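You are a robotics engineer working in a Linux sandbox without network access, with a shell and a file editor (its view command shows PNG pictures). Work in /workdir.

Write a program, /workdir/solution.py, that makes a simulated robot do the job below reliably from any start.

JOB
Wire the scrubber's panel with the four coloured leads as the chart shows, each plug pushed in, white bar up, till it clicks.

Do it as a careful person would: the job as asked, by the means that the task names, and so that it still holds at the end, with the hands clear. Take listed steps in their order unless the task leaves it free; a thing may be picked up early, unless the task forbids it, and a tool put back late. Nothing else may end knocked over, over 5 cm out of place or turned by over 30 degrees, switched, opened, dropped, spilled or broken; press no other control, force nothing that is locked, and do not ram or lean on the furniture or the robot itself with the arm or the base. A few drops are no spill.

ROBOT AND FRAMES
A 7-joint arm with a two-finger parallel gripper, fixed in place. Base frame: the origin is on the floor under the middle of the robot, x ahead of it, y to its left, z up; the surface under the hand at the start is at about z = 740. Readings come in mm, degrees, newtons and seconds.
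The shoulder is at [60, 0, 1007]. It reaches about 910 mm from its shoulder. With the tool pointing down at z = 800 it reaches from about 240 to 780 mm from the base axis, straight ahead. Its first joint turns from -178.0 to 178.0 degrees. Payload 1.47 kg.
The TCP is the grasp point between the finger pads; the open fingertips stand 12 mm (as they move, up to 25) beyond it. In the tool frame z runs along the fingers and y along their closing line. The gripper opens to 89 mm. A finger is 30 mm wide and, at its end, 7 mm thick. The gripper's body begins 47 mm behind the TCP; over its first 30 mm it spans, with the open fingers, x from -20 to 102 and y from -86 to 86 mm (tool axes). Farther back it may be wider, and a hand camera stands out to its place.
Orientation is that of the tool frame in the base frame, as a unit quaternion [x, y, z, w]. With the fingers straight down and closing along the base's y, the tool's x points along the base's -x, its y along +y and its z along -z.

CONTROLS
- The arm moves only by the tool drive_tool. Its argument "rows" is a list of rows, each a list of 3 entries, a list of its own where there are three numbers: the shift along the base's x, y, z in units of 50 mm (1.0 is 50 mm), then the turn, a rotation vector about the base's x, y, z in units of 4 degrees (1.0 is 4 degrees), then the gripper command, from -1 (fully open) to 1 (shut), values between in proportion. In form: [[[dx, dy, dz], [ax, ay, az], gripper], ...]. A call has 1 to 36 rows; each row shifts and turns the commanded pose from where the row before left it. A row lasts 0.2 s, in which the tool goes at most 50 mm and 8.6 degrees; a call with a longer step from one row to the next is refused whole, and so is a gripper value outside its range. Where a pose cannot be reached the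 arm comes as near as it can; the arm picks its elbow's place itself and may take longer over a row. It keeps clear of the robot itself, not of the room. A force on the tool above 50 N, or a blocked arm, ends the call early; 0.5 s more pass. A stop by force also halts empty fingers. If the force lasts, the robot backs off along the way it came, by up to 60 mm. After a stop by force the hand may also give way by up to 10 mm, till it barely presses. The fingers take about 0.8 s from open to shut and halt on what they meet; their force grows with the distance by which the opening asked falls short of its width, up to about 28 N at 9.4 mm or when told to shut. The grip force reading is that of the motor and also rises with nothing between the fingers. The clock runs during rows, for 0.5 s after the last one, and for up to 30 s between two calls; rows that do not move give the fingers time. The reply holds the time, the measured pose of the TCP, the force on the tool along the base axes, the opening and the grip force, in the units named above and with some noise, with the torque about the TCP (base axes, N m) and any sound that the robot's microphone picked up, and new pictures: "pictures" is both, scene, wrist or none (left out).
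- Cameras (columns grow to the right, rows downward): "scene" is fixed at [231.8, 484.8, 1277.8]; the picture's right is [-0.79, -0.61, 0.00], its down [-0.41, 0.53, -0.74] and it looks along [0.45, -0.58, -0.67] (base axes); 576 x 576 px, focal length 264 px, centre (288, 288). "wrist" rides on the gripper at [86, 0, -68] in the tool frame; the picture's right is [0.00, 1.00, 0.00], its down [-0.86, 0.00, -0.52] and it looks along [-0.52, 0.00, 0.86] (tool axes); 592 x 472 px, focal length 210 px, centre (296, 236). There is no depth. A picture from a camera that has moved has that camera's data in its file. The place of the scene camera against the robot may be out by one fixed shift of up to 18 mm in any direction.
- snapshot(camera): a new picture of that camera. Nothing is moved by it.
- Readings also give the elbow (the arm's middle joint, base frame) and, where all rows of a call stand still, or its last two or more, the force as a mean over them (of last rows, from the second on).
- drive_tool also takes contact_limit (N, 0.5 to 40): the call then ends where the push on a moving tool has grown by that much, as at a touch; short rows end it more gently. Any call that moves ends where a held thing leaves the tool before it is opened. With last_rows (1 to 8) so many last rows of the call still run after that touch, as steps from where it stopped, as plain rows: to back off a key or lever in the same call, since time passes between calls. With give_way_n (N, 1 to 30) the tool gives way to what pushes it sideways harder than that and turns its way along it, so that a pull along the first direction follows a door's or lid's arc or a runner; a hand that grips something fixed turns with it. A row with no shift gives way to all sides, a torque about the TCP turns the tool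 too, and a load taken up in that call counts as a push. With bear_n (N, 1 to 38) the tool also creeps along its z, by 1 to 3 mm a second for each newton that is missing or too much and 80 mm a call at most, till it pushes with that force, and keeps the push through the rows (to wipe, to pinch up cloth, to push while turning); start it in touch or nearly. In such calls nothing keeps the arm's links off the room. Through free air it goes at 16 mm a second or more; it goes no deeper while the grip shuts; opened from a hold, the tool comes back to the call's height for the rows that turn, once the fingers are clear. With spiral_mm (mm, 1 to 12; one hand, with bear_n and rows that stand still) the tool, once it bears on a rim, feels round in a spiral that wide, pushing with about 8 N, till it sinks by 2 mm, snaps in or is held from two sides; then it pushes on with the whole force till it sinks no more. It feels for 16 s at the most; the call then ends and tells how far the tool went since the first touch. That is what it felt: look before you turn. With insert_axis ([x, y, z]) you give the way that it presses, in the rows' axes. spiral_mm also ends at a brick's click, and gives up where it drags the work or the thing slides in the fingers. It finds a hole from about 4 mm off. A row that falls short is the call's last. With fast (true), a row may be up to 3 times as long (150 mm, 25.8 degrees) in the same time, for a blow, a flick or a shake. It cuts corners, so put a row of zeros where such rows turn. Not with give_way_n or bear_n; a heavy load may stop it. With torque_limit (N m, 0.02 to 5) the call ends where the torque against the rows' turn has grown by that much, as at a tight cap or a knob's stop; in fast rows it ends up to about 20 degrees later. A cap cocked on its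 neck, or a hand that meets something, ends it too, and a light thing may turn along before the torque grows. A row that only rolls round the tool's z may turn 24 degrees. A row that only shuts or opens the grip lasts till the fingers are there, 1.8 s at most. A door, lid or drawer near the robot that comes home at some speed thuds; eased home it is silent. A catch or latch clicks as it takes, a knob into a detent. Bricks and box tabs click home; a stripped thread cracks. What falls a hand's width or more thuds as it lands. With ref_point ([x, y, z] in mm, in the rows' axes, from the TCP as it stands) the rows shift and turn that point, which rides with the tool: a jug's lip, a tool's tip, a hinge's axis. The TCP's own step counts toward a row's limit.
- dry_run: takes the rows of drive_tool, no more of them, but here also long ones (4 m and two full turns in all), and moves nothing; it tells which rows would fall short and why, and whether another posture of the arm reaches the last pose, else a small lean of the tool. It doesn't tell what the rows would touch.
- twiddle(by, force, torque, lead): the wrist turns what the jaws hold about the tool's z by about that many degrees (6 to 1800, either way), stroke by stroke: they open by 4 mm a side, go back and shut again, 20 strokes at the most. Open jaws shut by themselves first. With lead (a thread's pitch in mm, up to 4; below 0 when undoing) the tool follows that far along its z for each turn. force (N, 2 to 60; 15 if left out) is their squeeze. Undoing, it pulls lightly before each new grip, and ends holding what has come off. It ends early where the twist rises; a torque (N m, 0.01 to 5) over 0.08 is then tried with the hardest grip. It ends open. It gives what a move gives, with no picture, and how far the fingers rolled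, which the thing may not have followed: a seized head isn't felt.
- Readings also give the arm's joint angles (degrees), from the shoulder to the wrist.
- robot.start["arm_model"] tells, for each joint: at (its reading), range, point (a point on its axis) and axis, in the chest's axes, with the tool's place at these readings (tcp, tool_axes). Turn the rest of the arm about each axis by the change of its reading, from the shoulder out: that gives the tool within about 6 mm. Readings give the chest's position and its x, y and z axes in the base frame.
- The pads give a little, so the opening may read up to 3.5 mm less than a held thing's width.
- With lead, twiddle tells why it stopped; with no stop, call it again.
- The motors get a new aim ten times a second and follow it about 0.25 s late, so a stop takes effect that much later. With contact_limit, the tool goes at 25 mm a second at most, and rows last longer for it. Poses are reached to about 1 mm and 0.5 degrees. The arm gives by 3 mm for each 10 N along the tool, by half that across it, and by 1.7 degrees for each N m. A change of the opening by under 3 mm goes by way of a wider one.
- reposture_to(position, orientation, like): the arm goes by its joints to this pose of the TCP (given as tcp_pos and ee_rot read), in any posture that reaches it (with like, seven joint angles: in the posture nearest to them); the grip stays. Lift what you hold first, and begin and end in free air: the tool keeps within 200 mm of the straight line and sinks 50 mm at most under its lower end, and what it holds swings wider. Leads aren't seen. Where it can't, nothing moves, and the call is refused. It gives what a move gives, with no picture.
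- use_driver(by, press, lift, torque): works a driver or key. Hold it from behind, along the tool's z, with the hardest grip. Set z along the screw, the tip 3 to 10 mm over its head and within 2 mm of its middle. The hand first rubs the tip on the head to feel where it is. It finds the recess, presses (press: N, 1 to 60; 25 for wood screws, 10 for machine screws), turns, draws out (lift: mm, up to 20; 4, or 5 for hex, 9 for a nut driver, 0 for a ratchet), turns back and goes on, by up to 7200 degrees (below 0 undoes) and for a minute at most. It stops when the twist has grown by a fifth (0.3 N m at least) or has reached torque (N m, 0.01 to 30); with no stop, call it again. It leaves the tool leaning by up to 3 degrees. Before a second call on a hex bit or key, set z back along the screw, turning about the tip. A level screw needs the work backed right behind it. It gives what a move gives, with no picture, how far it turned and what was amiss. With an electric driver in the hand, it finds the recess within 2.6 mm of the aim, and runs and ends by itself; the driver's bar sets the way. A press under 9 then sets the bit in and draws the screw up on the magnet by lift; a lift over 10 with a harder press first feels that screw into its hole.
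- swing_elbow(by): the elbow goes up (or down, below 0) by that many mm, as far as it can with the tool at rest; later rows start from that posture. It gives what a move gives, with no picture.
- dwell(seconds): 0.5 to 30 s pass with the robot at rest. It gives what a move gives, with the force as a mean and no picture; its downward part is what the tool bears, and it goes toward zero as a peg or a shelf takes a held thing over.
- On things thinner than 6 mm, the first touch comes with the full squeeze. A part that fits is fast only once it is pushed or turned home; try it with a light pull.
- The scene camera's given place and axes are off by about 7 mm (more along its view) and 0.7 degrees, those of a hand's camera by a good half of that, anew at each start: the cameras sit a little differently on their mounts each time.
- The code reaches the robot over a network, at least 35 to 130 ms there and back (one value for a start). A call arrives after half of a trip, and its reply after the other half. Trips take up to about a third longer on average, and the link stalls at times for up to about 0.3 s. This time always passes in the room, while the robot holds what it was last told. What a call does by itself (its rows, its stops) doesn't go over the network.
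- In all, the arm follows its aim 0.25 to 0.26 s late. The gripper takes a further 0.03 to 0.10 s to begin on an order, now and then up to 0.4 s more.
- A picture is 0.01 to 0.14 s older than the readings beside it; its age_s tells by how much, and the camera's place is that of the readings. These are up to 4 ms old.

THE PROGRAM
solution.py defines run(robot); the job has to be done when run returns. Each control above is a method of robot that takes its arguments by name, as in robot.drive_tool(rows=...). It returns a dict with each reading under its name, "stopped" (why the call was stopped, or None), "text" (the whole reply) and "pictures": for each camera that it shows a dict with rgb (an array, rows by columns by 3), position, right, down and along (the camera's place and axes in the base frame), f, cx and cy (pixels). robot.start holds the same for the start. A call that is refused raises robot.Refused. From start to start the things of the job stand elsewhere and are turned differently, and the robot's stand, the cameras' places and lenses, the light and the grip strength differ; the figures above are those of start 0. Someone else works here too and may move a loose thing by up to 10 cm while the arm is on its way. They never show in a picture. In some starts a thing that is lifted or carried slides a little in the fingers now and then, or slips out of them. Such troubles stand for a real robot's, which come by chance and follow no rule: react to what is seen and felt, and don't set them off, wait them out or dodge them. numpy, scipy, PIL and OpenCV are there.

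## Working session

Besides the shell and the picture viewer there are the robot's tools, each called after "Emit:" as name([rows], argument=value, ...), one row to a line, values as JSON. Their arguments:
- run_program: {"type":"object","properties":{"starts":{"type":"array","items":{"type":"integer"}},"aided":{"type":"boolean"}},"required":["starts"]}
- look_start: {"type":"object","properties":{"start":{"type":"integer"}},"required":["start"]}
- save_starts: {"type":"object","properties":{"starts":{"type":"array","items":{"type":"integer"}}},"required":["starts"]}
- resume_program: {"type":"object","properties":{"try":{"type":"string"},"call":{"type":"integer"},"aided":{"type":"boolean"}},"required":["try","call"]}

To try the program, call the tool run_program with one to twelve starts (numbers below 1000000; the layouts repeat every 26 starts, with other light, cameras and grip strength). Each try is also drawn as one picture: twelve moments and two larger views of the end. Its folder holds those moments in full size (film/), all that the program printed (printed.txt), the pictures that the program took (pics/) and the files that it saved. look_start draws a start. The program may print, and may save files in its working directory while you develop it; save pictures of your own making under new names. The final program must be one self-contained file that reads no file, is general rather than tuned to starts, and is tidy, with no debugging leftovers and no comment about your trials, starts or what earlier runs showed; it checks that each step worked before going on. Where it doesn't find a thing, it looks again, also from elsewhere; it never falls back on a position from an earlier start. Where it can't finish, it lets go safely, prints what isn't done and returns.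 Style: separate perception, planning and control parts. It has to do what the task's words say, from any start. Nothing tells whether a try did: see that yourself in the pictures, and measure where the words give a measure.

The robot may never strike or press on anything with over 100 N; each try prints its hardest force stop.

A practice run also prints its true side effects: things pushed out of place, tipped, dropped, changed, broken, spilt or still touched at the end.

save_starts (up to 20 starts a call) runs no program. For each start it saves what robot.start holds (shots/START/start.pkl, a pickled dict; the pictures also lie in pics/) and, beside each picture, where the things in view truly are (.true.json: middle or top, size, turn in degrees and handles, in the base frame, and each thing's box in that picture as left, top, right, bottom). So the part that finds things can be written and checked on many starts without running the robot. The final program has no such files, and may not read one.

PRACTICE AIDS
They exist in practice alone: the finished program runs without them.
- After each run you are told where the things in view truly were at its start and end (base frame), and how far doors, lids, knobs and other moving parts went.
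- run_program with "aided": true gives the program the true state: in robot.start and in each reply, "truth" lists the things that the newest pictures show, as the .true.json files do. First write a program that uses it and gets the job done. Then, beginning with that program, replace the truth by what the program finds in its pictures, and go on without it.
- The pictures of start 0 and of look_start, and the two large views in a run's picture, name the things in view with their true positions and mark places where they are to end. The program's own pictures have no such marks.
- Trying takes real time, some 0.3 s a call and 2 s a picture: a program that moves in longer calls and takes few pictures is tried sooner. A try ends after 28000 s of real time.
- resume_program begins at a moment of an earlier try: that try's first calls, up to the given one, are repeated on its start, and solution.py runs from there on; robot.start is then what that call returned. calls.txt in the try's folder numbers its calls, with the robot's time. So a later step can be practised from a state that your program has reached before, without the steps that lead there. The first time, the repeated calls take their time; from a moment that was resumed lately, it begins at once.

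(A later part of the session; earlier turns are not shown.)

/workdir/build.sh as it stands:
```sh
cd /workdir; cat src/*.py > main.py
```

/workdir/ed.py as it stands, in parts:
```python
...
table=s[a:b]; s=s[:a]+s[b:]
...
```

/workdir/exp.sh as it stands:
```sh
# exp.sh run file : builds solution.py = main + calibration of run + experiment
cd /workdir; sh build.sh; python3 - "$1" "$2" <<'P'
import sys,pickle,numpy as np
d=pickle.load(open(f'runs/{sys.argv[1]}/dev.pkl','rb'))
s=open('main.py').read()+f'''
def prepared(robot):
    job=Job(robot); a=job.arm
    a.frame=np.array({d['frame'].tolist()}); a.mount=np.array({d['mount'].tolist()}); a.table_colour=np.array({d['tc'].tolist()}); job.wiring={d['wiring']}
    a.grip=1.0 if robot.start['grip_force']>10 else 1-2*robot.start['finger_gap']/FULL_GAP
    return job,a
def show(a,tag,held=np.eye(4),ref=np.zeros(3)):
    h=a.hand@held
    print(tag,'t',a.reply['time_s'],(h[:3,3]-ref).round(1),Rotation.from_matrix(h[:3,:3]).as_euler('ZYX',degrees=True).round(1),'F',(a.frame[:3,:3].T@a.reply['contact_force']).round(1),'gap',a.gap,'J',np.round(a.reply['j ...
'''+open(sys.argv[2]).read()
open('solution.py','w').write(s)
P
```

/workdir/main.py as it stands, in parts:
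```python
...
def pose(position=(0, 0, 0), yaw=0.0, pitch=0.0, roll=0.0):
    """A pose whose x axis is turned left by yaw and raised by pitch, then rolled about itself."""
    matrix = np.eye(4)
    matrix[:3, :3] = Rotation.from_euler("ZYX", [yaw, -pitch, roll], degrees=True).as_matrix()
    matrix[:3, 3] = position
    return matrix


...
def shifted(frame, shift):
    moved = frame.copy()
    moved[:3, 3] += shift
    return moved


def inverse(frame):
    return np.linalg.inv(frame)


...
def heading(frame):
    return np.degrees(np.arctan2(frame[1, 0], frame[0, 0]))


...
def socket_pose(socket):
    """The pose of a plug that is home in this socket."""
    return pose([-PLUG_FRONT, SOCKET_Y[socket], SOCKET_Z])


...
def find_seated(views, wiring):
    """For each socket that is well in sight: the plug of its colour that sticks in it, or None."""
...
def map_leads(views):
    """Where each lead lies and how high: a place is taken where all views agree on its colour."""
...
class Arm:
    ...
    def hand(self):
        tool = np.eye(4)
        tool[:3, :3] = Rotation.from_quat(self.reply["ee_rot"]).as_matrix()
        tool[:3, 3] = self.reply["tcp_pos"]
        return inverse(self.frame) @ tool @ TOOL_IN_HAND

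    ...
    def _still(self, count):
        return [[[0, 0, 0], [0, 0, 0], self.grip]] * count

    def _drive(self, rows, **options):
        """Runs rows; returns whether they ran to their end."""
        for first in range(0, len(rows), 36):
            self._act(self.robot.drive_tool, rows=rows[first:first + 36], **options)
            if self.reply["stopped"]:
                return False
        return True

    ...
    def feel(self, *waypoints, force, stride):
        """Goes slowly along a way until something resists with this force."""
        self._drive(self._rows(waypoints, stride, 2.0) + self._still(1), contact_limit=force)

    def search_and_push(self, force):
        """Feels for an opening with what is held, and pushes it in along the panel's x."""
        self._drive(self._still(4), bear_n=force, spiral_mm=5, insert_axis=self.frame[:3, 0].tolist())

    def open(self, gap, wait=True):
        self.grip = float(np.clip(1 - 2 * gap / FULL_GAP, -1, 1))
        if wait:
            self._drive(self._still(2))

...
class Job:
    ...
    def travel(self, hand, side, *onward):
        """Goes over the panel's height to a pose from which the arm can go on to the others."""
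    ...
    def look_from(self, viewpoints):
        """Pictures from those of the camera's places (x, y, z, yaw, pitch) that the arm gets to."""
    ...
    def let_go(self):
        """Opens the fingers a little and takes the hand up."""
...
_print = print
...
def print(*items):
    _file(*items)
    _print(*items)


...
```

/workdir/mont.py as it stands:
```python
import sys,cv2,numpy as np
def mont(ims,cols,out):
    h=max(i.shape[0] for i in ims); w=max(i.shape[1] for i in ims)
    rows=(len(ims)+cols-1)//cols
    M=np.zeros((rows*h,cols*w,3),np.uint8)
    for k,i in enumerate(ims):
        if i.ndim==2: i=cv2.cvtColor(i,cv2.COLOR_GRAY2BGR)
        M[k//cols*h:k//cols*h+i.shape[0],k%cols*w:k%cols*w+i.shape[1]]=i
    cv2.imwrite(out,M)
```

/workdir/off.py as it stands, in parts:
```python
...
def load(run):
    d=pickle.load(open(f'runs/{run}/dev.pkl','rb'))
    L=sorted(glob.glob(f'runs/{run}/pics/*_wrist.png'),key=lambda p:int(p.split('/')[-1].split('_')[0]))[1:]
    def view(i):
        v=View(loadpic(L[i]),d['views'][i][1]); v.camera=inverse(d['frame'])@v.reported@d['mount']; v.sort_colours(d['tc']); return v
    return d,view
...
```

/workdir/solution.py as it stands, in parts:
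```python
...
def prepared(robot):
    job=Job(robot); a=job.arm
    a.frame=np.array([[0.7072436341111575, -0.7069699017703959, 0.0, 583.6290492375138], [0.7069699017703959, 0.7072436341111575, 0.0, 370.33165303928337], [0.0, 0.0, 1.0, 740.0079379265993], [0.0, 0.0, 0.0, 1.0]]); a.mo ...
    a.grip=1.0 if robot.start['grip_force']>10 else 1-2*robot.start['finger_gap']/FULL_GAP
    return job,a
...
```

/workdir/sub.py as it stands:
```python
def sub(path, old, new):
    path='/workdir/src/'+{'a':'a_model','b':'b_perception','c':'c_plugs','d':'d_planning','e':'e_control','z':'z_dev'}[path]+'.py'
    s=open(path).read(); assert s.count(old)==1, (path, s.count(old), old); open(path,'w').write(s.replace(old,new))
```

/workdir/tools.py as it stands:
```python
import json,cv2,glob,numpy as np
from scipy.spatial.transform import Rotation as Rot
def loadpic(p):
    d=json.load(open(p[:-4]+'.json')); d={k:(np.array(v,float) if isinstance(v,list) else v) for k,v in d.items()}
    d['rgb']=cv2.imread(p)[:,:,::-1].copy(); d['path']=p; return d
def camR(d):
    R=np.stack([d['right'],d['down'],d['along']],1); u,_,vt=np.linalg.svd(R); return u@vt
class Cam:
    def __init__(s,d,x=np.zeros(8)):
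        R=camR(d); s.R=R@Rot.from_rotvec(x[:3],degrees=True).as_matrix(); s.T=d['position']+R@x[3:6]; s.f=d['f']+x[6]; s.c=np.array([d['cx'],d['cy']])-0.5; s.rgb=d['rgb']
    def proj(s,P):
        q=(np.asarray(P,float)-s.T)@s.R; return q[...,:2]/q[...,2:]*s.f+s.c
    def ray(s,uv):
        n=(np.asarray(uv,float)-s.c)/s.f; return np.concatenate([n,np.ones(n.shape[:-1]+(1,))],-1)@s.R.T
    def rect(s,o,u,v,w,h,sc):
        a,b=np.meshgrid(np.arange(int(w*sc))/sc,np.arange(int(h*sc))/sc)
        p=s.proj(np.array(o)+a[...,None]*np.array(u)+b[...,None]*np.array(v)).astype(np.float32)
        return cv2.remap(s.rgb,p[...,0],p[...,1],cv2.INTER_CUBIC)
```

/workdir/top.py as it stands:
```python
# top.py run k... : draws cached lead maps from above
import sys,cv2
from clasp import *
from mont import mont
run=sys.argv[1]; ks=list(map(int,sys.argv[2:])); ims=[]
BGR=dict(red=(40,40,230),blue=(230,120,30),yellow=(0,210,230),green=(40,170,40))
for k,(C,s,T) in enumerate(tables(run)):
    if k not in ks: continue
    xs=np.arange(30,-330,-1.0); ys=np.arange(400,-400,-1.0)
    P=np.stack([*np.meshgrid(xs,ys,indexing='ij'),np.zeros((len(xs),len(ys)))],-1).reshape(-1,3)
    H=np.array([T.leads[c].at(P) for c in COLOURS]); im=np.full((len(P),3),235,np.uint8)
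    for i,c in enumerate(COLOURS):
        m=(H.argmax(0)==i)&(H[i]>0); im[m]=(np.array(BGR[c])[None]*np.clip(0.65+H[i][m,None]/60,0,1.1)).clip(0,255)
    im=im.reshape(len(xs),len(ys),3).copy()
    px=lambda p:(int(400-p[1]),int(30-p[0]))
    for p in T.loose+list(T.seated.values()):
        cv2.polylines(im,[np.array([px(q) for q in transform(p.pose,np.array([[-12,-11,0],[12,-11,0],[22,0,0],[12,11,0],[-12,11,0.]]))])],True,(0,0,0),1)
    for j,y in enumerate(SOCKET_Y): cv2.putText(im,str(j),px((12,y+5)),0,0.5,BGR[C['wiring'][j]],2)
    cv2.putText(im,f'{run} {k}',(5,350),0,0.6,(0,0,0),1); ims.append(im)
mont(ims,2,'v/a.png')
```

```bash
cd /workdir && cat > x9.py <<'E'
def run(robot):
    job,a=prepared(robot); home=socket_pose(0); held=pose([4.9,-0.7,-18.2]); grip=a.hand
    def F(): return (a.frame[:3,:3].T@a.reply['contact_force']).round(1)
    def rep(tag): _print(tag,((a.hand@held)[:3,3]-home[:3,3]).round(1),F(),a.reply.get('heard') or '')
    def row(dx): return [[(a.frame[:3,0]*dx/50).tolist(),[0,0,0],a.grip]]
    rep('start')
    a._drive(row(-1.0)*3+a._still(2)); rep('pull')
    for i in range(25):
        a._drive(row(-0.6)+a._still(2)); rep('pull')
        if ((a.hand@held)[0,3]-home[0,3])<-8.5: break
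    for i in range(45):
        a._drive(row(0.45)+a._still(2)); rep('push')
        if F()[0]<-22: break
    job.let_go()
E
sh exp.sh 029_start107 x9.py
```

```text
(no output)
```

Emit:
resume_program(try="029_start107", call=50)

```text
start 107: the program ran to its end; ended at 178 s after 59 calls; force stops 0; side effects: none; picture: runs/033_start107/film.png
truly, at the start (base frame, mm): red lead middle [322.0, 334.0, 743.0]; red plug middle [415.0, 421.0, 748.0], turned -158.0 degrees; red plug middle [448.0, 322.0, 748.0], turned -157.0 degrees; blue lead middle [232.0, 449.0, 743.0]; blue plug middle [290.0, 561.0, 748.0], turned -142.0 degrees; blue plug middle [355.0, 479.0, 748.0], turned -137.0 degrees; yellow lead middle [522.0, 184.0, 745.0]; yellow plug middle [612.0, 270.0, 748.0], turned -116.0 degrees; yellow plug middle [650.0, 173.0, 748.0], turned 74.0 degrees; green lead middle [420.0, 205.0, 743.0]; green plug middle [519.0, 283.0, 748.0], turned -165.0 degrees; green plug middle [544.0, 182.0, 748.0], turned -170.0 degrees
truly, at the end (base frame, mm): red lead middle [314.0, 415.0, 753.0]; red plug middle [369.0, 567.0, 780.0], turned -37.0 degrees; red plug middle [450.0, 327.0, 748.0], turned 88.0 degrees; blue lead middle [232.0, 449.0, 743.0]; blue plug middle [290.0, 561.0, 748.0], turned -142.0 degrees; blue plug middle [355.0, 479.0, 748.0], turned -139.0 degrees; yellow lead middle [522.0, 184.0, 745.0]; yellow plug middle [612.0, 270.0, 748.0], turned -116.0 degrees; yellow plug middle [650.0, 173.0, 748.0], turned 74.0 degrees; green lead middle [420.0, 205.0, 743.0]; green plug middle [519.0, 283.0, 748.0], turned -165.0 degrees; green plug middle [544.0, 182.0, 748.0], turned -170.0 degrees; wiring chart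 middle [792.0, 573.0, 910.0], turned -44.0 degrees
start [-1.3 -0.   0.8] [ 0.1  0.7 -0.3] snap
pull [-1.4 -0.1  0.6] [ 8.8  2.1 -2.9] 
pull [-1.5 -0.1  0.6] [ 8.5  2.4 -3.1] 
pull [-1.4 -0.1  0.6] [10.3  2.1 -4.1] 
pull [-1.4 -0.1  0.6] [ 9.3  2.4 -3.9] 
pull [-1.8 -0.3  0.9] [ 9.2  3.7 -4. ] 
pull [-3.  -0.1  0.6] [ 9.7  2.2 -3.6] 
pull [-3.  -0.1  0.6] [ 9.4  3.5 -3.8] 
pull [-3.5 -0.1  0.6] [ 9.5  3.6 -3.6] 
pull [-4.3 -0.1  0.6] [ 9.5  2.4 -3.6] 
pull [-4.3 -0.2  0.6] [ 9.1  2.1 -3.1] 
pull [-7.9 -0.   0.6] [ 2.7 -0.1 -0.3] 
pull [-7.9 -0.   0.6] [ 2.8  0.2 -0.8] 
pull [-11.3   0.1   0.7] [0.1 0.4 0.7] pop
push [-11.2   0.1   0.7] [-0.   0.1  0.1] 
push [-9.9 -0.1  0.6] [-2.1 -0.4  0.5] 
push [-9.9 -0.1  0.6] [-2.1  0.1  0. ] 
push [-9.9 -0.1  0.6] [-1.7 -0.7 -1.1] 
push [-9.3 -0.1  0.6] [-2.2 -1.5 -0.1] 
push [-9.3 -0.1  0.6] [-2.9 -0.9  0.6] 
push [-9.2 -0.3  0.9] [-4.  -0.8  0.7] 
push [-9.1 -0.3  0.9] [-4.5 -0.   0.1] 
push [-9.  -0.4  0.9] [-4.3 -1.2  1. ] 
push [-7.7 -0.1  0.8] [-5.8 -1.6  0.7] 
push [-7.7 -0.1  0.8] [-5.4 -0.6  1.3] 
push [-7.7 -0.1  0.8] [-4.6 -1.5  1.9] 
push [-7.1  0.   0.9] [-7.2 -1.4  1.9] 
push [-7.1  0.   0.9] [-8.  -1.8  1.6] 
push [-6.9  0.1  0.5] [-6.8 -2.   2.1] 
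push [-6.9  0.1  0.5] [-7.7 -1.9  1.1] 
push [-6.5  0.1  0.6] [-9.1 -1.9  2.6] 
push [-6.5  0.1  0.6] [-8.3 -1.3  2.8] 
push [-6.2  0.1  0.5] [-10.   -2.8   4.2] 
push [-6.2  0.1  0.5] [-9.4 -2.3  3.3] 
push [-5.9  0.1  0.8] [-11.   -3.    3.2] 
push [-5.9  0.1  0.8] [-10.7  -3.    3.3] 
push [-5.5  0.1  0.8] [-12.7  -2.8   3.1] 
push [-5.5  0.1  0.8] [-12.9  -3.9   3.7] 
push [-3.2 -0.2  0.5] [-8.6 -1.6  1.6] 
push [-3.2 -0.2  0.5] [-9.  -3.3  2.2] 
push [-3.2 -0.2  0.6] [-9.4 -3.3  2.5] 
push [-2.   0.1  0.9] [-9.5 -3.3  2.8] snap
push [-2.   0.1  0.9] [-10.3  -2.9   3.1] 
push [-1.3  0.1  0.9] [-10.3  -3.5   3. ] 
push [-1.3  0.1  0.9] [-10.8  -3.5   2.8] 
push [-1.3  0.   0.9] [-12.2  -3.8   3.6] 
push [-1.3  0.   0.9] [-11.7  -3.3   3.9] 
push [-1.3 -0.1  0.9] [-14.4  -2.9   4.1] 
push [-1.3 -0.1  0.9] [-14.6  -3.    3.5] 
push [-1.3 -0.   0.9] [-17.5  -4.5   6.6] 
push [-1.3 -0.   0.9] [-17.9  -4.7   6.6] 
push [-1.3 -0.   0.9] [-17.5  -3.8   5.8] 
push [-1.3 -0.   0.9] [-16.8  -3.5   4.9] 
push [-1.3 -0.   0.9] [-20.2  -6.4   7.4] 
push [-1.3 -0.   0.9] [-20.5  -5.1   6.9] 
push [-1.3 -0.   0.9] [-20.9  -4.7   5.8] 
push [-1.3 -0.   0.9] [-21.   -5.    6.1] 
push [-1.   0.   0.6] [-23.8  -6.6   9.1]
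```

```bash
cd /workdir && grep -n "def refine_plug" -B2 -A42 src/c_plugs.py; grep -n "^class Plug" -B1 -A48 src/c_plugs.py; grep -n "def finger_boxes" -A14 src/a_model.py; grep -n "def patches_of" -A14 src/c_plugs.py; ls runs/031_start143
```

```text
119-
120-
121:def refine_plug(patches, start, freedom, rounds=8, pivot=0.0):
122-    """Adjusts a plug's pose to the patches. Returns the pose and what is left unexplained.
123-
124-    freedom tells how far each of the six ways to move (in the plug's frame) may plausibly go;
125-    it turns about the point that lies pivot ahead of its middle.
126-    """
127-    free = np.flatnonzero(freedom)
128-    stiffness = 0.35 / np.asarray(freedom, float)[free]
129-    probe = np.array([0.2, 0.2, 0.2, 0.8, 0.8, 0.8])[free]
130-    ahead, back = start @ pose([pivot, 0, 0]), pose([-pivot, 0, 0])
131-
132-    def place(x):
133-        step = np.zeros(6)
134-        step[free] = x
135-        return ahead @ nudge(step) @ back
136-
137-    def misfit(x):
138-        return np.concatenate([patch.misfit(place(x)) for patch in patches] + [stiffness * x])
139-
140-    x = np.zeros(len(free))
141-    errors = misfit(x)
142-    for _ in range(rounds):
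143-        slopes = np.stack([(misfit(x + step) - errors) / step.sum() for step in np.diag(probe)], axis=1)
144-        step = -np.linalg.lstsq(slopes, errors, rcond=None)[0]
145-        trials = [(x + gain * step, misfit(x + gain * step)) for gain in (1.0, 2.0)]
146-        better = min(trials, key=lambda trial: trial[1] @ trial[1])
147-        if better[1] @ better[1] > 0.9995 * (errors @ errors):
148-            break
149-        x, errors = better
150-    return place(x), float(errors @ errors)
151-
152-
153-@dataclass(eq=False)
154-class Plug:
155-    colour: str
156-    pose: np.ndarray
157-    match: float        # the share of the picture's contrast there that a plug explains
158-
159-    @property
160-    def place(self):
161-        return self.pose[:3, 3]
162-
163-    @property
153-@dataclass(eq=False)
154:class Plug:
155-    colour: str
156-    pose: np.ndarray
157-    match: float        # the share of the picture's contrast there that a plug explains
158-
159-    @property
160-    def place(self):
161-        return self.pose[:3, 3]
162-
163-    @property
164-    def vague(self):
165-        """Whether little more than its place is known."""
166-        return self.match < (0.66 if self.upright else 0.75)
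167-
168-    @property
169-    def roll(self):
170-        return np.degrees(np.arctan2(self.pose[2, 1], self.pose[2, 2]))
171-
172-    @property
173-    def pitch(self):
174-        return np.degrees(np.arcsin(self.pose[2, 0]))
175-
176-    @property
177-    def upright(self):
178-        return abs(self.roll) < 45 and abs(self.pitch) < 30
179-
180-    @property
181-    def tilt(self):
182-        """The roll away from the nearest of its faces; zero if too small to be told."""
183-        tilt = (self.roll + 45) % 90 - 45
184-        return tilt if abs(tilt) > 6 else 0.0
185-
186-    @property
187-    def half_height(self):
188-        return PLUG_HALF_WIDTH if 45 < abs(self.roll) < 135 else PLUG_HALF_HEIGHT
189-
190-    @property
191-    def width(self):
192-        return 2 * (PLUG_HALF_WIDTH + PLUG_HALF_HEIGHT - self.half_height)
193-
194-    @property
195-    def propped(self):
196-        """Whether something lies under it."""
197-        return self.place[2] > self.half_height + 2 or self.tilt != 0 or abs(self.pitch) > 6
198-
199-
200-def patches_of(views, colour, middle, on_table=True, others=()):
201-    """The patches of those views that show this spot, the best first, with other plugs left out."""
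202-    near = middle + corners((-14, 14), (-14, 14), (0,))
121:def finger_boxes(gap):
122-    """Boxes (x, y and z ranges, hand frame) around both fingers: tips, shanks and knuckles."""
123-    tip = -np.interp(gap, [22, 40, 65, FULL_GAP], [FINGER_LENGTH, 23.8, 19.5, 12.0])
124-    inner = gap / 2
125-    left = [
126-        ((-15, 15), (inner, inner + FINGER_THICKNESS), (tip, tip + 16)),
127-        ((-15, 15), (inner, inner + 14), (tip + 16, tip + 38)),
128-        ((-18, 18), (inner, inner + 24), (tip + 38, tip + 54)),
129-        ((-20, 20), (min(inner, 15), min(inner + 42, 86)), (tip + 54, tip + 66)),
130-    ]
131-    return left + [(xs, (-ys[1], -ys[0]), zs) for xs, ys, zs in left]
200:def patches_of(views, colour, middle, on_table=True, others=()):
201-    """The patches of those views that show this spot, the best first, with other plugs left out."""
202-    near = middle + corners((-14, 14), (-14, 14), (0,))
203-    views = [view for view in views if view.sees(view.project(near)[None]).all()]
204-    views.sort(key=lambda view: np.linalg.norm(view.camera[:3, 3] - middle))
205-    patches = [Patch(view.without(bulk_of(others)), colour, middle, on_table) for view in views[:3]]
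206-    return [patch for patch in patches if patch.area > 100]
207-
208-
209-def bulk_of(plugs):
210-    """Convex solids that hide plugs at these poses."""
211-    return [transform(plug, 1.15 * PLUG_PARTS[part]) for plug in plugs for part in ("body", "nose", "boot")]
212-
213-
214-def freedom_for(patches):
calls.txt
dev.pkl
film
film.png
log.txt
pics
printed.txt
solution.py
```

```bash
cd /workdir && python3 - <<'E'
from sub import sub
sub('c','[10, 0.5, 0.2, 0, 2, 0], pivot=18','[10, 0.3, 0.2, 0, 2, 2], pivot=18')
E
cat > x9.py <<'E'
def run(robot):
    job,a=prepared(robot); home=socket_pose(0); held=pose([4.9,-0.7,-18.2]); grip=a.hand
    def F(): return (a.frame[:3,:3].T@a.reply['contact_force']).round(1)
    def measure(tag):
        V=job.look_from([(-120,330,240,0,0),(-200,220,240,0,0)])
        p=find_seated(V,job.wiring)[0]; job.table.seated={0:p}; job.table.leads=map_leads(V)
        _print(tag,(p.place-home[:3,3]).round(1),'yaw %.1f pitch %.1f'%(heading(p.pose),p.pitch),'pops',a.pops,'snaps',a.snaps)
    def cock(yaw,pitch,out):
        nose=home@pose([18,0,0])
        a.feel(shifted(nose@pose(yaw=yaw,pitch=pitch)@inverse(nose)@grip,[-out,0,0]),force=16,stride=0.5)
        job.let_go()
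    def regrip(dx=-0.5):
        a.open(34,wait=False); job.travel(shifted(grip,[-1,0,60]),-1); a.feel(shifted(grip,[dx,0,0]),force=7,stride=5); a.open(0)
    def press(mode):
        regrip(-3); h=a.hand; _print('  gripped',(a.hand-grip)[:3,3].round(1),F(),a.gap)
        if mode==0: a.feel(shifted(a.hand,[12,0,0]),force=20,stride=0.8)
        elif mode==1: a.search_and_push(20)
        _print('  pressed',mode,(a.hand-h)[:3,3].round(1),F(),a.reply['time_s'],str(a.reply['stopped'])[:70])
        job.let_go()
    job.let_go(); measure('at first')
    for yaw,pitch,mode in ((10,0,0),(10,0,1),(-7,7,0),(-7,7,1),(7,-8,0),(7,-8,1)):
        regrip(); cock(yaw,pitch,5); measure('cocked')
        press(mode); measure('after press %d'%mode)
E
sh exp.sh 029_start107 x9.py
```

```text
(no output)
```

Emit:
resume_program(try="029_start107", call=50)

```text
start 107: the program ran to its end; ended at 367 s after 164 calls; force stops 0; side effects: none; picture: runs/034_start107/film.png
truly, at the start (base frame, mm): red lead middle [322.0, 334.0, 743.0]; red plug middle [415.0, 421.0, 748.0], turned -158.0 degrees; red plug middle [448.0, 322.0, 748.0], turned -157.0 degrees; blue lead middle [232.0, 449.0, 743.0]; blue plug middle [290.0, 561.0, 748.0], turned -142.0 degrees; blue plug middle [355.0, 479.0, 748.0], turned -137.0 degrees; yellow lead middle [522.0, 184.0, 745.0]; yellow plug middle [612.0, 270.0, 748.0], turned -116.0 degrees; yellow plug middle [650.0, 173.0, 748.0], turned 74.0 degrees; green lead middle [420.0, 205.0, 743.0]; green plug middle [519.0, 283.0, 748.0], turned -165.0 degrees; green plug middle [544.0, 182.0, 748.0], turned -170.0 degrees
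truly, at the end (base frame, mm): red lead middle [314.0, 417.0, 755.0]; red plug middle [369.0, 567.0, 782.0], turned -133.0 degrees; red plug middle [450.0, 328.0, 748.0], turned 79.0 degrees; blue lead middle [232.0, 449.0, 743.0]; blue plug middle [290.0, 561.0, 748.0], turned -142.0 degrees; blue plug middle [355.0, 479.0, 748.0], turned -138.0 degrees; yellow lead middle [522.0, 184.0, 745.0]; yellow plug middle [612.0, 270.0, 748.0], turned -116.0 degrees; yellow plug middle [650.0, 173.0, 748.0], turned 74.0 degrees; green lead middle [420.0, 205.0, 743.0]; green plug middle [519.0, 283.0, 748.0], turned -165.0 degrees; green plug middle [544.0, 182.0, 748.0], turned -170.0 degrees
at first [-1.2 -0.  -0.2] yaw 1.2 pitch 0.4 pops 0 snaps 0
cocked [-2.9 -1.4 -0. ] yaw 4.9 pitch 0.0 pops 0 snaps 0
  gripped [-3.5  0.1 -0.5] [-0.1  1.3  0.7] 22.0
  pressed 0 [1.8 0.  0.1] [ 0.4 -0.1 -0.4] 143.7 stopped in row 12: the force on the tool changed by as much as was ask
after press 0 [-1.3 -0.  -0.2] yaw 1.2 pitch 0.3 pops 0 snaps 0
cocked [-3.  -1.2 -0.1] yaw 4.7 pitch 0.3 pops 0 snaps 0
  gripped [-3.3  0.2  2.4] [1.9 2.3 0.4] 22.0
  pressed 1 [ 3.5 -0.1  2. ] [-0.6 -0.9 -0.8] 190.5 stopped in row 4: it sank and bears again, or is held from two sides; 
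after press 1 [-1.5 -0.1  1. ] yaw 1.0 pitch -3.2 pops 0 snaps 0
cocked [-4.   1.  -0.8] yaw -1.5 pitch 2.4 pops 0 snaps 0
  gripped [-3.5  0.1  1.4] [ 0.8 -0.9  0.4] 22.3
  pressed 0 [2.5 0.3 0.5] [-1.3 -2.6  1.3] 230.2 stopped in row 13: the force on the tool changed by as much as was ask
after press 0 [-1.7 -0.1 -0.8] yaw 1.0 pitch 2.4 pops 0 snaps 0
cocked [-4.1  1.  -1.4] yaw -1.7 pitch 4.4 pops 0 snaps 0
  gripped [-4.2 -0.3  1.1] [-2.5  2.  -0.3] 22.1
  pressed 1 [5.6 0.5 3.6] [-1.8  1.1  0.2] 277.0 stopped in row 4: it sank and bears again, or is held from two sides; 
after press 1 [-1.2 -0.   0.7] yaw 0.9 pitch -2.3 pops 0 snaps 0
cocked [-2.7 -1.5  1.2] yaw 5.4 pitch -3.7 pops 0 snaps 0
  gripped [-1.8  0.3 -0.2] [-0.1 -1.6  0.4] 22.2
  pressed 0 [ 1.7 -0.3 -0.3] [-0.5 -0.2 -0.5] 313.4 stopped in row 12: the force on the tool changed by as much as was ask
after press 0 [-1.5 -0.   1. ] yaw 1.0 pitch -3.1 pops 0 snaps 0
cocked [-3.  -1.6  1.5] yaw 5.5 pitch -4.6 pops 0 snaps 0
  gripped [-4.1  0.4  0. ] [-0.8 -1.3  0.3] 22.1
  pressed 1 [ 3.4 -0.3  1.2] [-1.9 -0.2 -0.4] 359.3 stopped in row 4: it sank and bears again, or is held from two sides; 
after press 1 [-1.2  0.1  0.9] yaw 0.9 pitch -3.0 pops 0 snaps 0
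```

```bash
cd /workdir && export OMP_NUM_THREADS=1 && sh build.sh && cat > seat.py <<'E'
import sys,glob,pickle
from off import *
main._file=lambda *a:None
out={}
for n,d in enumerate(sorted(glob.glob('runs/0*_start*'))):
    run=d[5:]
    if run[:3] not in('025','026','029','031') or n%2!=int(sys.argv[1]): continue
    D,view=load(run)
    ks=[k for k,s in enumerate(D['surveys']) if len(s['seated'])==8]
    if not ks: continue
    s=D['surveys'][ks[0]]; S=[view(i) for i in range(s['first'],s['last']+1)]
    F=find_seated(S,D['wiring'])
    out[run]={k:np.r_[p.place-socket_pose(k)[:3,3],heading(p.pose),p.pitch] for k,p in F.items() if p}
pickle.dump(out,open(f'seat{sys.argv[1]}.pkl','wb'))
E
(python3 seat.py 0 & python3 seat.py 1; wait); python3 - <<'E'
import pickle,numpy as np
o={**pickle.load(open('/workdir/seat0.pkl','rb')),**pickle.load(open('/workdir/seat1.pkl','rb'))}
A=[]
for run in sorted(o):
    M=np.array(list(o[run].values())); R=M-np.median(M,0); A+=list(R)
    print(run,len(M),np.median(M,0).round(1),[(k,r.round(1).tolist()) for k,r in zip(o[run],R) if r[0]<-0.7 or abs(r[1])>0.6 or abs(r[2])>0.8])
A=np.array(A); print(np.percentile(A,[2,5,10,25,75,90,95,98],axis=0).round(2))
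E
```

```text
025_start53 8 [-1.2  0.   0.1  1.1 -0.3] []
025_start54 8 [-1.2 -0.1 -0.1  1.   0.3] [(4, [-1.0, -0.6, -0.3, 2.0, 1.4])]
025_start56 8 [-1.3  0.1  0.   1.1 -0.3] [(2, [-1.6, -1.4, -0.1, 5.4, -0.3])]
025_start63 8 [-1.1  0.   0.   1.  -0.1] []
025_start64 8 [-1.   0.1  0.1  1.1 -0.2] []
025_start65 8 [-1.2  0.   0.2  1.2 -0.7] []
025_start73 8 [-1.1  0.  -0.   0.8  0.3] []
025_start74 8 [-1.1  0.   0.1  1.1 -0.2] [(5, [-0.8, -0.0, -0.9, 0.2, 2.8]), (6, [0.1, -0.1, -0.9, -0.2, 2.8])]
025_start76 2 [-1.2 -0.   0.1  1.4 -0.2] []
025_start77 8 [-1.  -0.1  0.   1.1 -0.1] []
025_start81 8 [-1.6  0.3  0.2  1.1 -0.6] [(5, [-0.3, 0.1, 1.4, 0.0, -4.3]), (6, [0.9, -0.1, -0.8, -0.0, 2.5])]
025_start92 8 [-1.1  0.1  0.2  1.  -0.4] [(1, [-0.0, -0.6, -0.3, 1.8, 0.8]), (2, [-1.7, -1.4, -0.1, 4.3, 0.1]), (4, [-1.3, 0.1, 0.5, -0.2, -1.2])]
026_start26 8 [-1.  -0.   0.1  1.  -0.4] [(6, [-0.1, 0.0, -1.1, -0.1, 3.8])]
026_start31 8 [-1.1  0.1  0.3  1.1 -0.2] [(0, [-0.5, -1.7, 0.1, 6.1, -1.4]), (5, [-0.8, 1.6, 0.0, -4.6, -0.9]), (7, [-0.7, 1.9, -0.2, -6.5, 0.1])]
026_start32 8 [-1.3 -0.  -0.1  1.   0.3] []
026_start34 8 [-1.2 -0.  -0.1  0.8  0.1] []
026_start35 8 [-0.8  0.1  0.1  0.7 -0.3] []
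026_start36 8 [-1.8  0.   0.2  1.  -0.5] []
026_start41 8 [-1.2  0.  -0.2  0.8  0.5] []
026_start42 8 [-1.3  0.   0.   1.   0. ] []
026_start43 8 [-1.4  0.3  0.   1.  -0.1] []
026_start44 8 [-1.5  0.  -0.   1.2 -0.2] []
026_start45 8 [-0.9 -0.1 -0.1  1.1  0.2] []
026_start59 8 [-0.8  0.   0.1  1.  -0.1] []
029_start100 8 [-1.3 -0.1  0.1  1.2 -0.4] [(6, [-0.4, 0.1, -1.1, -0.3, 3.4])]
029_start102 8 [-0.9 -0.  -0.1  0.9  0.3] []
029_start103 8 [-1.1  0.  -0.   1.1  0.1] [(2, [-0.6, -0.2, -0.8, 1.0, 2.9])]
029_start107 8 [-1.3  0.  -0.   0.9 -0.2] []
029_start118 8 [-1.   0.1 -0.1  1.   0.2] []
029_start46 8 [-1.4  0.   0.1  0.8 -0.2] []
029_start49 8 [-1.   0.1  0.1  1.  -0.2] []
029_start57 8 [-1.2  0.1 -0.1  1.1  0.4] []
029_start68 8 [-0.7  0.2  0.   0.6 -0. ] []
029_start80 8 [-1.3  0.1  0.1  0.5 -0. ] []
029_start89 8 [-1.4 -0.1 -0.   1.2 -0. ] []
029_start91 8 [-1.1 -0.2  0.1  1.3 -0.4] [(4, [-1.7, -1.8, -0.6, 5.2, 3.0]), (6, [-1.7, 1.8, 0.6, -3.5, -2.3])]
031_start106 8 [-1.7  0.4  0.3  0.5 -0.5] [(0, [-0.3, -2.3, 0.4, 7.3, -2.1]), (1, [-1.0, -0.3, -0.7, 0.2, 1.8]), (5, [-0.2, 1.8, 0.3, -5.2, -1.5])]
031_start108 8 [-1.1  0.1  0.1  0.9  0. ] [(7, [-1.9, 0.8, -0.3, -2.5, 0.7])]
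031_start109 8 [-0.8  0.1  0.1  0.9 -0.2] [(4, [-0.7, 0.1, 1.7, -0.3, -4.4]), (7, [-0.7, 0.2, -0.1, -1.0, 0.8])]
031_start117 8 [-1.2  0.  -0.1  1.2  0.3] [(6, [-0.3, -0.1, -0.9, -0.2, 2.9])]
031_start129 8 [-0.9  0.2  0.1  0.9 -0.3] []
031_start132 8 [-1.1  0.1  0.   0.5 -0.3] [(3, [-1.7, 0.5, 0.3, -0.7, -0.4])]
031_start143 8 [-1.3  0.2  0.1  0.8 -0.3] [(2, [-0.9, -0.4, -0.6, 1.6, 2.1]), (3, [-0.1, 0.1, 1.0, 0.1, -3.1]), (6, [-0.5, 1.4, -0.4, -4.1, 1.2])]
031_start144 8 [-0.7 -0.   0.   0.7 -0.2] []
031_start155 8 [-1.  -0.1  0.3  1.1 -0.6] []
031_start82 8 [-0.6  0.1  0.1  0.9 -0.1] []
031_start83 8 [-1.4 -0.1  0.1  1.1  0.1] [(2, [-0.9, -0.5, -0.9, 2.2, 2.7])]
031_start94 8 [-1.7 -0.   0.   1.5 -0. ] []
[[-1.01 -0.5  -0.79 -1.74 -1.71]
 [-0.64 -0.35 -0.66 -0.76 -1.39]
 [-0.39 -0.24 -0.5  -0.64 -0.92]
 [-0.16 -0.09 -0.25 -0.3  -0.43]
 [ 0.23  0.11  0.17  0.37  0.73]
 [ 0.51  0.2   0.3   1.01  1.55]
 [ 0.68  0.27  0.42  1.53  2.06]
 [ 0.8   0.44  0.59  1.89  2.65]]
```

```bash
cd /workdir && cat runs/0{25,26,29,31}*/printed.txt | sed -E 's/with a (red|blue|green|yellow) plug//; s/stopped in row.*//' | sort | uniq -c | sort -rn; grep -B5 "could not go on" runs/0{25,26,29,31}*/log.txt | grep -vE "option|remedy" | cut -c1-190
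```

```text
     47 All eight plugs are home.
     15 Setback : the arm was stopped: 
      9 Setback : the fingers did not close squarely on the plug's cable alone
      6 Setback : the plug is not home
      5 Setback : the plug has slid too far in the fingers
      5 Setback : something is under the fingers
      3 Setback : the plug is no longer where it was
      2 Setback : the fingers did not close squarely on the plug's body alone
      2 Setback : the arm could not go on from the grasp
      2 No picture from there: out of reach
      1 Setback : out of reach
      1 Setback : a call was refused: it found no way there; nothing moved
      1 Not done: the plug in socket HOURS may not be home.
      1 No picture from there: a call was refused: it found no way there; nothing moved
runs/031_start143/log.txt-STEP insert red body -> 0 side -1 gap 36.0 cost 0.0/0.5 hand [-111.    7.   26.] [8. 0. 0.] to [-39. 290.  57.] t 51.6
runs/031_start143/log.txt-   wind wrist -1 was 1 [-138, -54, 112, 77, 49, 80, 111]
runs/031_start143/log.txt-   close red [-105.5    8.     8.5] yaw 8.2 pitch 0.0 roll 0.0 match 0.91
runs/031_start143/log.txt-   down [-0.8 -0.1  0.9]
runs/031_start143/log.txt:Setback with a red plug: the arm could not go on from the grasp
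--
runs/031_start143/log.txt-STEP insert red body -> 3 side -1 gap 36.0 cost 0.0/0.0 hand [-167.   69.   27.] [-62.   0.   0.] to [-39.  25.  57.] t 925.4
runs/031_start143/log.txt-   close red [-164.2   64.     9.7] yaw -62.5 pitch 0.0 roll 0.0 match 0.86
runs/031_start143/log.txt-   down [-0.1  0.1  0. ]
runs/031_start143/log.txt:Setback with a red plug: the arm could not go on from the grasp
```

```bash
cd /workdir && grep -vE "^      (option|remedy|socket)|^         drag" runs/031_start132/log.txt | cut -c1-170 | awk '/SURVEY 8 /{f=1} f' | head -150
```

```text
SURVEY 8 views 60 to 63 t 559.2 seated [1, 2, 3, 4, 6, 7] home [1, 2, 3, 4, 6, 7]
   plug red [-147.4   65.5    8.5] yaw 74.7 pitch 0.0 roll 0.0 match 0.87
   plug green [-125.9  -90.1    8.4] yaw 52.8 pitch 0.0 roll 0.0 match 0.86
STEP drag green cable -> None side 1 gap 22.0 cost 4.0/15.7 hand [-174. -150.   25.] [48.  0.  0.] to [-114. -196.   26.] t 559.2
   down [-0.1 -0.3  0.8]
   gap 4.0 28.2 held [ 76.9   0.  -17.9] [76, 35, -51, 123, 42, 42, 84]
SURVEY 9 views 64 to 67 t 604.1 seated [1, 2, 3, 4, 6, 7] home [1, 2, 3, 4, 6, 7]
   plug red [-142.2   47.5    8.2] yaw 77.3 pitch 0.0 roll 0.0 match 0.85
   plug green [-107.8 -102.2    8.5] yaw 55.3 pitch 0.0 roll 0.0 match 0.91
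STEP drag green cable -> None side 1 gap 22.0 cost 3.5/17.1 hand [-146. -155.   25.] [45.  0.  0.] to [-213. -187.   26.] t 604.1
   down [1.3 0.2 1.9]
   gap 4.6 27.9 held [ 63.9   0.  -16.4] [75, 41, -52, 115, 45, 46, 86]
SURVEY 10 views 68 to 72 t 652.9 seated [1, 2, 3, 4, 6, 7] home [1, 2, 3, 4, 6, 7]
   plug red [-138.6   41.7    8.2] yaw 59.2 pitch 0.0 roll 0.0 match 0.87
   plug green [-165.6 -141.4    9.1] yaw 57.0 pitch 0.0 roll 0.0 match 0.84
STEP insert green body -> 5 side 1 gap 36.0 cost 0.0/0.0 hand [-169. -146.   27.] [57.  0.  0.] to [-39. -75.  57.] t 652.9
   close green [-165.4 -141.4    9.1] yaw 57.9 pitch 0.0 roll 0.0 match 0.89
   down [1.1 0.6 1.2]
   gap 21.9 27.5 held [  5.3   0.  -17.7] [77, 36, -52, 121, 42, 43, 75]
   in hand: off [ 3.4 -1.6 -0.4] pitch 2.9
   at [-16.7   0.5  -1.1] held [  6.6  -1.6 -16.3]
      t 688.7  heard None stop stopped in row 8: the force on the tool changed by as much as was asked; the commanded pos [0.6, 0.5, -0.5]
   touched [-8.9  0.2 -1.4]
      t 704.5  heard snap stop stopped in row 4: it sank and bears again, or is held from two sides; the commanded pose i [-1.7, -1.0, -0.2]
   pushed [-2.1  0.1 -0.1] snap 1 [76, 55, -54, 87, 47, 63, 146]
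SURVEY 11 views 75 to 77 t 716.2 seated [1, 2, 3, 4, 5, 6, 7] home [1, 2, 3, 4, 5, 6, 7]
   plug red [-138.5   41.8    8.4] yaw 59.4 pitch 0.0 roll 0.0 match 0.84
STEP drag red cable -> None side 1 gap 22.0 cost 5.0/27.0 hand [-185.  -47.   25.] [74.  0.  0.] to [-186. -197.   26.] t 716.2
   down [ 0.2 -1.7  1.1]
   gap 4.4 27.9 held [ 97.2   0.  -16.6] [89, 28, -50, 131, 37, 37, 73]
   wind wrist 1 was 1 [126, 37, -76, 108, 40, 67, 171]
SURVEY 12 views 78 to 81 t 766.9 seated [1, 2, 3, 4, 5, 6, 7] home [1, 2, 3, 4, 5, 6, 7]
   plug red [-201.7  -24.7    8.2] yaw 80.1 pitch 0.0 roll 0.0 match 0.83
STEP drag red body -> None side 1 gap 36.0 cost 0.0/16.0 hand [-203.  -30.   26.] [80.  0.  0.] to [-221. -134.   28.] t 766.9
   close red [-201.1  -24.7    8.2] yaw 80.0 pitch 0.0 roll 0.0 match 0.90
   down [-0.1  1.6  1. ]
   gap 22.0 28.3 held [  5.5   0.  -18.8] [81, 20, -40, 136, 24, 32, 77]
      t 800.0  heard thud stop None [-0.3, 0.2, -0.9]
SURVEY 13 views 83 to 86 t 810.3 seated [1, 2, 3, 4, 5, 6, 7] home [1, 2, 3, 4, 5, 6, 7]
   plug red [-213.7  -77.3    8.3] yaw 103.5 pitch 0.0 roll 0.0 match 0.85
STEP drag red body -> None side 1 gap 36.0 cost 0.0/17.9 hand [-212.  -83.   26.] [104.   0.   0.] to [-225. -126.   27.] t 810.3
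   close red [-213.2  -77.5    8.3] yaw 103.5 pitch 0.0 roll 0.0 match 0.88
   down [-0.1 -0.7  0.6]
   gap 22.2 28.3 held [  6.1   0.  -19. ] [85, 23, -50, 136, 33, 34, 40]
SURVEY 14 views 88 to 91 t 849.4 seated [1, 2, 3, 4, 5, 6, 7] home [1, 2, 3, 4, 5, 6, 7]
   plug red [-228.6 -111.6    8. ] yaw 123.5 pitch 0.0 roll 0.0 match 0.83
STEP drag red body -> None side 1 gap 36.0 cost 0.0/16.9 hand [-226. -116.   26.] [123.   0.   0.] to [-221. -191.   28.] t 849.4
   close red [-227.9 -111.4    8. ] yaw 123.4 pitch 0.0 roll 0.0 match 0.85
   down [-1.3  0.5  0.8]
   gap 22.1 27.8 held [  4.4   0.  -19.4] [82, 23, -52, 137, 34, 33, 15]
SURVEY 15 views 93 to 97 t 894.4 seated [1, 2, 3, 4, 5, 6, 7] home [1, 2, 3, 4, 5, 6, 7]
   plug red [-220.5 -122.7    8.1] yaw 127.8 pitch 0.0 roll 0.0 match 0.84
STEP drag red body -> None side 1 gap 36.0 cost 0.0/17.2 hand [-217. -127.   26.] [128.   0.   0.] to [-203. -231.   28.] t 894.4
   wind wrist 1 was 1 [126, 50, -70, 85, 47, 77, 171]
   close red [-219.7 -122.7    8.1] yaw 127.7 pitch 0.0 roll 0.0 match 0.84
   down [0.  0.3 0.4]
   gap 21.9 27.2 held [  5.2   0.  -19. ] [20, 15, 6, 136, -3, 29, 36]
      t 935.6  heard thud stop None [-0.3, 0.3, -0.4]
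SURVEY 16 views 99 to 103 t 947.7 seated [1, 2, 3, 4, 5, 6, 7] home [1, 2, 3, 4, 5, 6, 7]
   plug red [-230.8 -149.8    8.2] yaw 135.7 pitch 0.0 roll 0.0 match 0.88
STEP drag red body -> None side 1 gap 36.0 cost 0.0/15.7 hand [-227. -154.   26.] [136.   0.   0.] to [-207. -226.   28.] t 947.7
   close red [-230.2 -149.6    8.2] yaw 135.7 pitch 0.0 roll 0.0 match 0.83
   down [ 0.1  0.2 -1.3]
   gap 22.0 27.8 held [  5.5   0.  -18. ] [140, -33, -118, 133, -48, 40, 56]
   wind wrist 1 was 1 [130, -31, -110, 123, -38, 52, 42]
SURVEY 17 views 105 to 109 t 999.3 seated [1, 2, 3, 4, 5, 6, 7] home [1, 2, 3, 4, 5, 6, 7]
   plug red [-218.4 -173.1    8.2] yaw 145.7 pitch 0.0 roll 0.0 match 0.85
STEP drag red body -> None side 1 gap 36.0 cost 0.0/16.8 hand [-223. -170.   26.] [-34.   0.   0.] to [-203. -211.   28.] t 999.3
   close red [-218.8 -173.1    8.2] yaw 145.3 pitch 0.0 roll 0.0 match 0.82
   down [ 0.1 -0.8 -0.4]
   gap 21.8 27.6 held [  5.   0. -18.] [87, 41, -66, 129, 55, 47, 152]
SURVEY 18 views 111 to 115 t 1041.8 seated [1, 2, 3, 4, 5, 6, 7] home [1, 2, 3, 4, 5, 6, 7]
   plug red [-203.7 -212.4    8.1] yaw 165.3 pitch 0.0 roll 0.0 match 0.85
STEP insert red body -> 0 side -1 gap 36.0 cost 0.8/1.3 hand [-198. -214.   27.] [165.   0.   0.] to [-39. 290.  57.] t 1041.8
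   wind wrist -1 was 1 [122, 44, -60, 85, 39, 73, 176]
Setback with a red plug: out of reach
SURVEY 19 views 116 to 120 t 1076.4 seated [1, 2, 3, 4, 5, 6, 7] home [1, 2, 3, 4, 5, 6, 7]
   plug red [-203.9 -212.2    8.1] yaw 164.7 pitch 0.0 roll 0.0 match 0.85
STEP insert red body -> 0 side -1 gap 36.0 cost 1.1/6.3 hand [-195. -215.   28.] [165.  -8.   0.] to [-43. 290.  59.] t 1076.4
   wind wrist -1 was -1 [31, 44, 64, 89, -40, 73, -124]
   close red [-203.  -211.9    8.1] yaw 164.9 pitch 0.0 roll 0.0 match 0.86
   down [ 1.5 -1.3  0.2]
   gap 21.9 28.4 held [  5.6   0.  -21.7] [23, 26, -5, 116, 1, 46, -12]
   in hand: off [-0.7 -2.   1.3] pitch -1.4
Setback with a red plug: the plug has slid too far in the fingers
   wind wrist 1 was 1 [128, 48, -85, 108, 50, 75, 162]
SURVEY 20 views 123 to 125 t 1155.6 seated [1, 2, 3, 4, 5, 6, 7] home [1, 2, 3, 4, 5, 6, 7]
   plug red [-59.7 225.8   8.3] yaw -3.1 pitch 0.0 roll 0.0 match 0.87
STEP insert red body -> 0 side -1 gap 36.0 cost 0.1/0.6 hand [-65. 226.  26.] [-3.  0.  0.] to [-39. 290.  57.] t 1155.6
   wind wrist -1 was 1 [118, 47, -54, 76, 37, 75, 176]
   close red [-59.8 226.    8.3] yaw -3.1 pitch 0.0 roll 0.0 match 0.89
   down [ 2.1 -0.8  0.7]
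   gap 0.0 22.6 held [  5.9   0.  -17.9] [74, 41, -10, 93, 9, 47, -161]
Setback with a red plug: the fingers did not close squarely on the plug's body alone
SURVEY 21 views 127 to 129 t 1194.2 seated [1, 2, 3, 4, 5, 6, 7] home [1, 2, 3, 4, 5, 6, 7]
   plug red [-60.9 128.    8. ] yaw -44.6 pitch 0.0 roll 0.0 match 0.88
STEP insert red body -> 0 side -1 gap 36.0 cost 0.0/0.0 hand [-65. 132.  26.] [-45.   0.   0.] to [-39. 290.  58.] t 1194.2
   close red [-60.8 128.1   8. ] yaw -44.6 pitch 0.0 roll 0.0 match 0.86
   down [0.6 0.6 0.7]
   gap 22.1 27.5 held [  5.8   0.  -19.1] [73, 38, -18, 100, 16, 44, -132]
   in hand: off [ 0.3 -1.7 -1. ] pitch -4.7
   at [-16.7   0.1  -0.5] held [  5.4  -1.7 -19.5]
      t 1225.4  heard None stop stopped in row 7: the force on the tool changed by as much as was asked; the commanded pos [-0.2, -1.4, -0.2]
   touched [-10.3   1.5  -0.3]
      t 1228.2  heard snap stop stopped in row 4: it sank and bears again, or is held from two sides; the commanded pose i [-1.1, 0.3, 0.8]
   pushed [-0.4  0.  -0.8] snap 1 [74, 52, -7, 68, 5, 60, -158]
SURVEY 22 views 132 to 136 t 1245.4 seated [0, 1, 2, 3, 4, 5, 6, 7] home [0, 1, 2, 4, 5, 6, 7]
STEP press red boot -> 3 side -1 gap 13.0 cost 0.4/0.4 hand [-52.  25.  65.] [ 0. -4.  0.] to [-43.  25.  65.] t 1245.4
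   down [ 0.2  0.  -0.7]
      t 1261.6  heard None stop stopped in row 19: the force on the tool changed by as much as was asked; the commanded po [-0.7, -0.9, -0.9]
   pressed short by 1.4 [4, 46, 51, 100, -44, 53, -152]
SURVEY 23 views 137 to 141 t 1279.3 seated [0, 1, 2, 3, 4, 5, 6, 7] home [0, 1, 2, 3, 4, 5, 6, 7]
All eight plugs are home.
```

```bash
cd /workdir && export OMP_NUM_THREADS=1 && python3 top.py 031_start132 0 3 5 8 11 12 13 15 18 22 && grep -E "^(STEP|Setb|SURVEY)" runs/031_start132/log.txt | sed -E 's/^SURVEY ([0-9]+).*/S\1/' | cut -c1-140 | tr '\n' ' ' | sed 's/ S\([0-9]\)/\nS\1/g' | head -9;  awk '/SURVEY 11 /{f=1} /SURVEY 14 /{f=0} f' runs/031_start132/log.txt | grep -E "option|remedy|  drag" | cut -c1-250
```

```text
S0 STEP insert green body -> 7 side 1 gap 36.0 cost 0.0/0.5 hand [-89. -85.  26.] [-32.   0.   0.] to [ -39. -290.   57.] t 49.2
S1 STEP insert red body -> 3 side 1 gap 36.0 cost 5.2/5.2 hand [-87. -46.  31.] [53.  0.  0.] to [-40.  25.  61.] t 138.4
S2 STEP insert yellow body -> 2 side 1 gap 31.0 cost 3.2/3.2 hand [ -66. -245.   28.] [-29.  -8.   0.] to [-43.  75.  59.] t 208.9
S3 STEP insert yellow body -> 6 side -1 gap 36.0 cost 0.8/3.7 hand [ -90. -177.   28.] [-47.  -8.   0.] to [ -43. -190.   58.] t 291.4
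S4 STEP insert blue body -> 4 side -1 gap 36.0 cost 0.0/4.9 hand [-78. 265.  26.] [16.  0.  0.] to [-39. -25.  58.] t 358.8
S5 STEP drag green cable -> None side 1 gap 22.0 cost 8.0/18.0 hand [-172. -137.   25.] [74.  0.  0.] to [-187. -210.   26.] t 419.1
S6 STEP insert blue body -> 1 side 1 gap 36.0 cost 0.8/2.0 hand [-122.  215.   28.] [61. -8.  0.] to [-43. 190.  59.] t 472.0
S7 STEP drag green cable -> None side 1 gap 22.0 cost 6.0/16.5 hand [-193. -157.   25.] [52.  0.  0.] to [-142. -213.   26.] t 519.1
S8 STEP drag green cable -> None side 1 gap 22.0 cost 4.0/15.7 hand [-174. -150.   25.] [48.  0.  0.] to [-114. -196.   26.] t 559.2
      option red 0 regret 0.0 cover 22.8 burden 0.0 None
         drag (np.float64(26.266295572827705), np.float64(5.0), array([-185.,  -47.,   25.]), array([-186., -197.,   26.])) lay 26.166814158780856 1
      remedy red 0 ('drag', 'cable', 28.3)
      option red 0 regret 0.0 cover 0.0 burden 0.0 None
         drag (np.float64(8.040337764108497), np.float64(0.0), array([-203.,  -30.,   26.]), array([-221., -134.,   28.])) lay None 2
      remedy red 0 ('drag', 'body', 10.0)
      option red 0 regret 0.0 cover 0.0 burden 0.0 None
         drag (np.float64(11.175955722440515), np.float64(0.0), array([-212.,  -83.,   26.]), array([-225., -126.,   27.])) lay None 1
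      remedy red 0 ('drag', 'body', 13.2)
```

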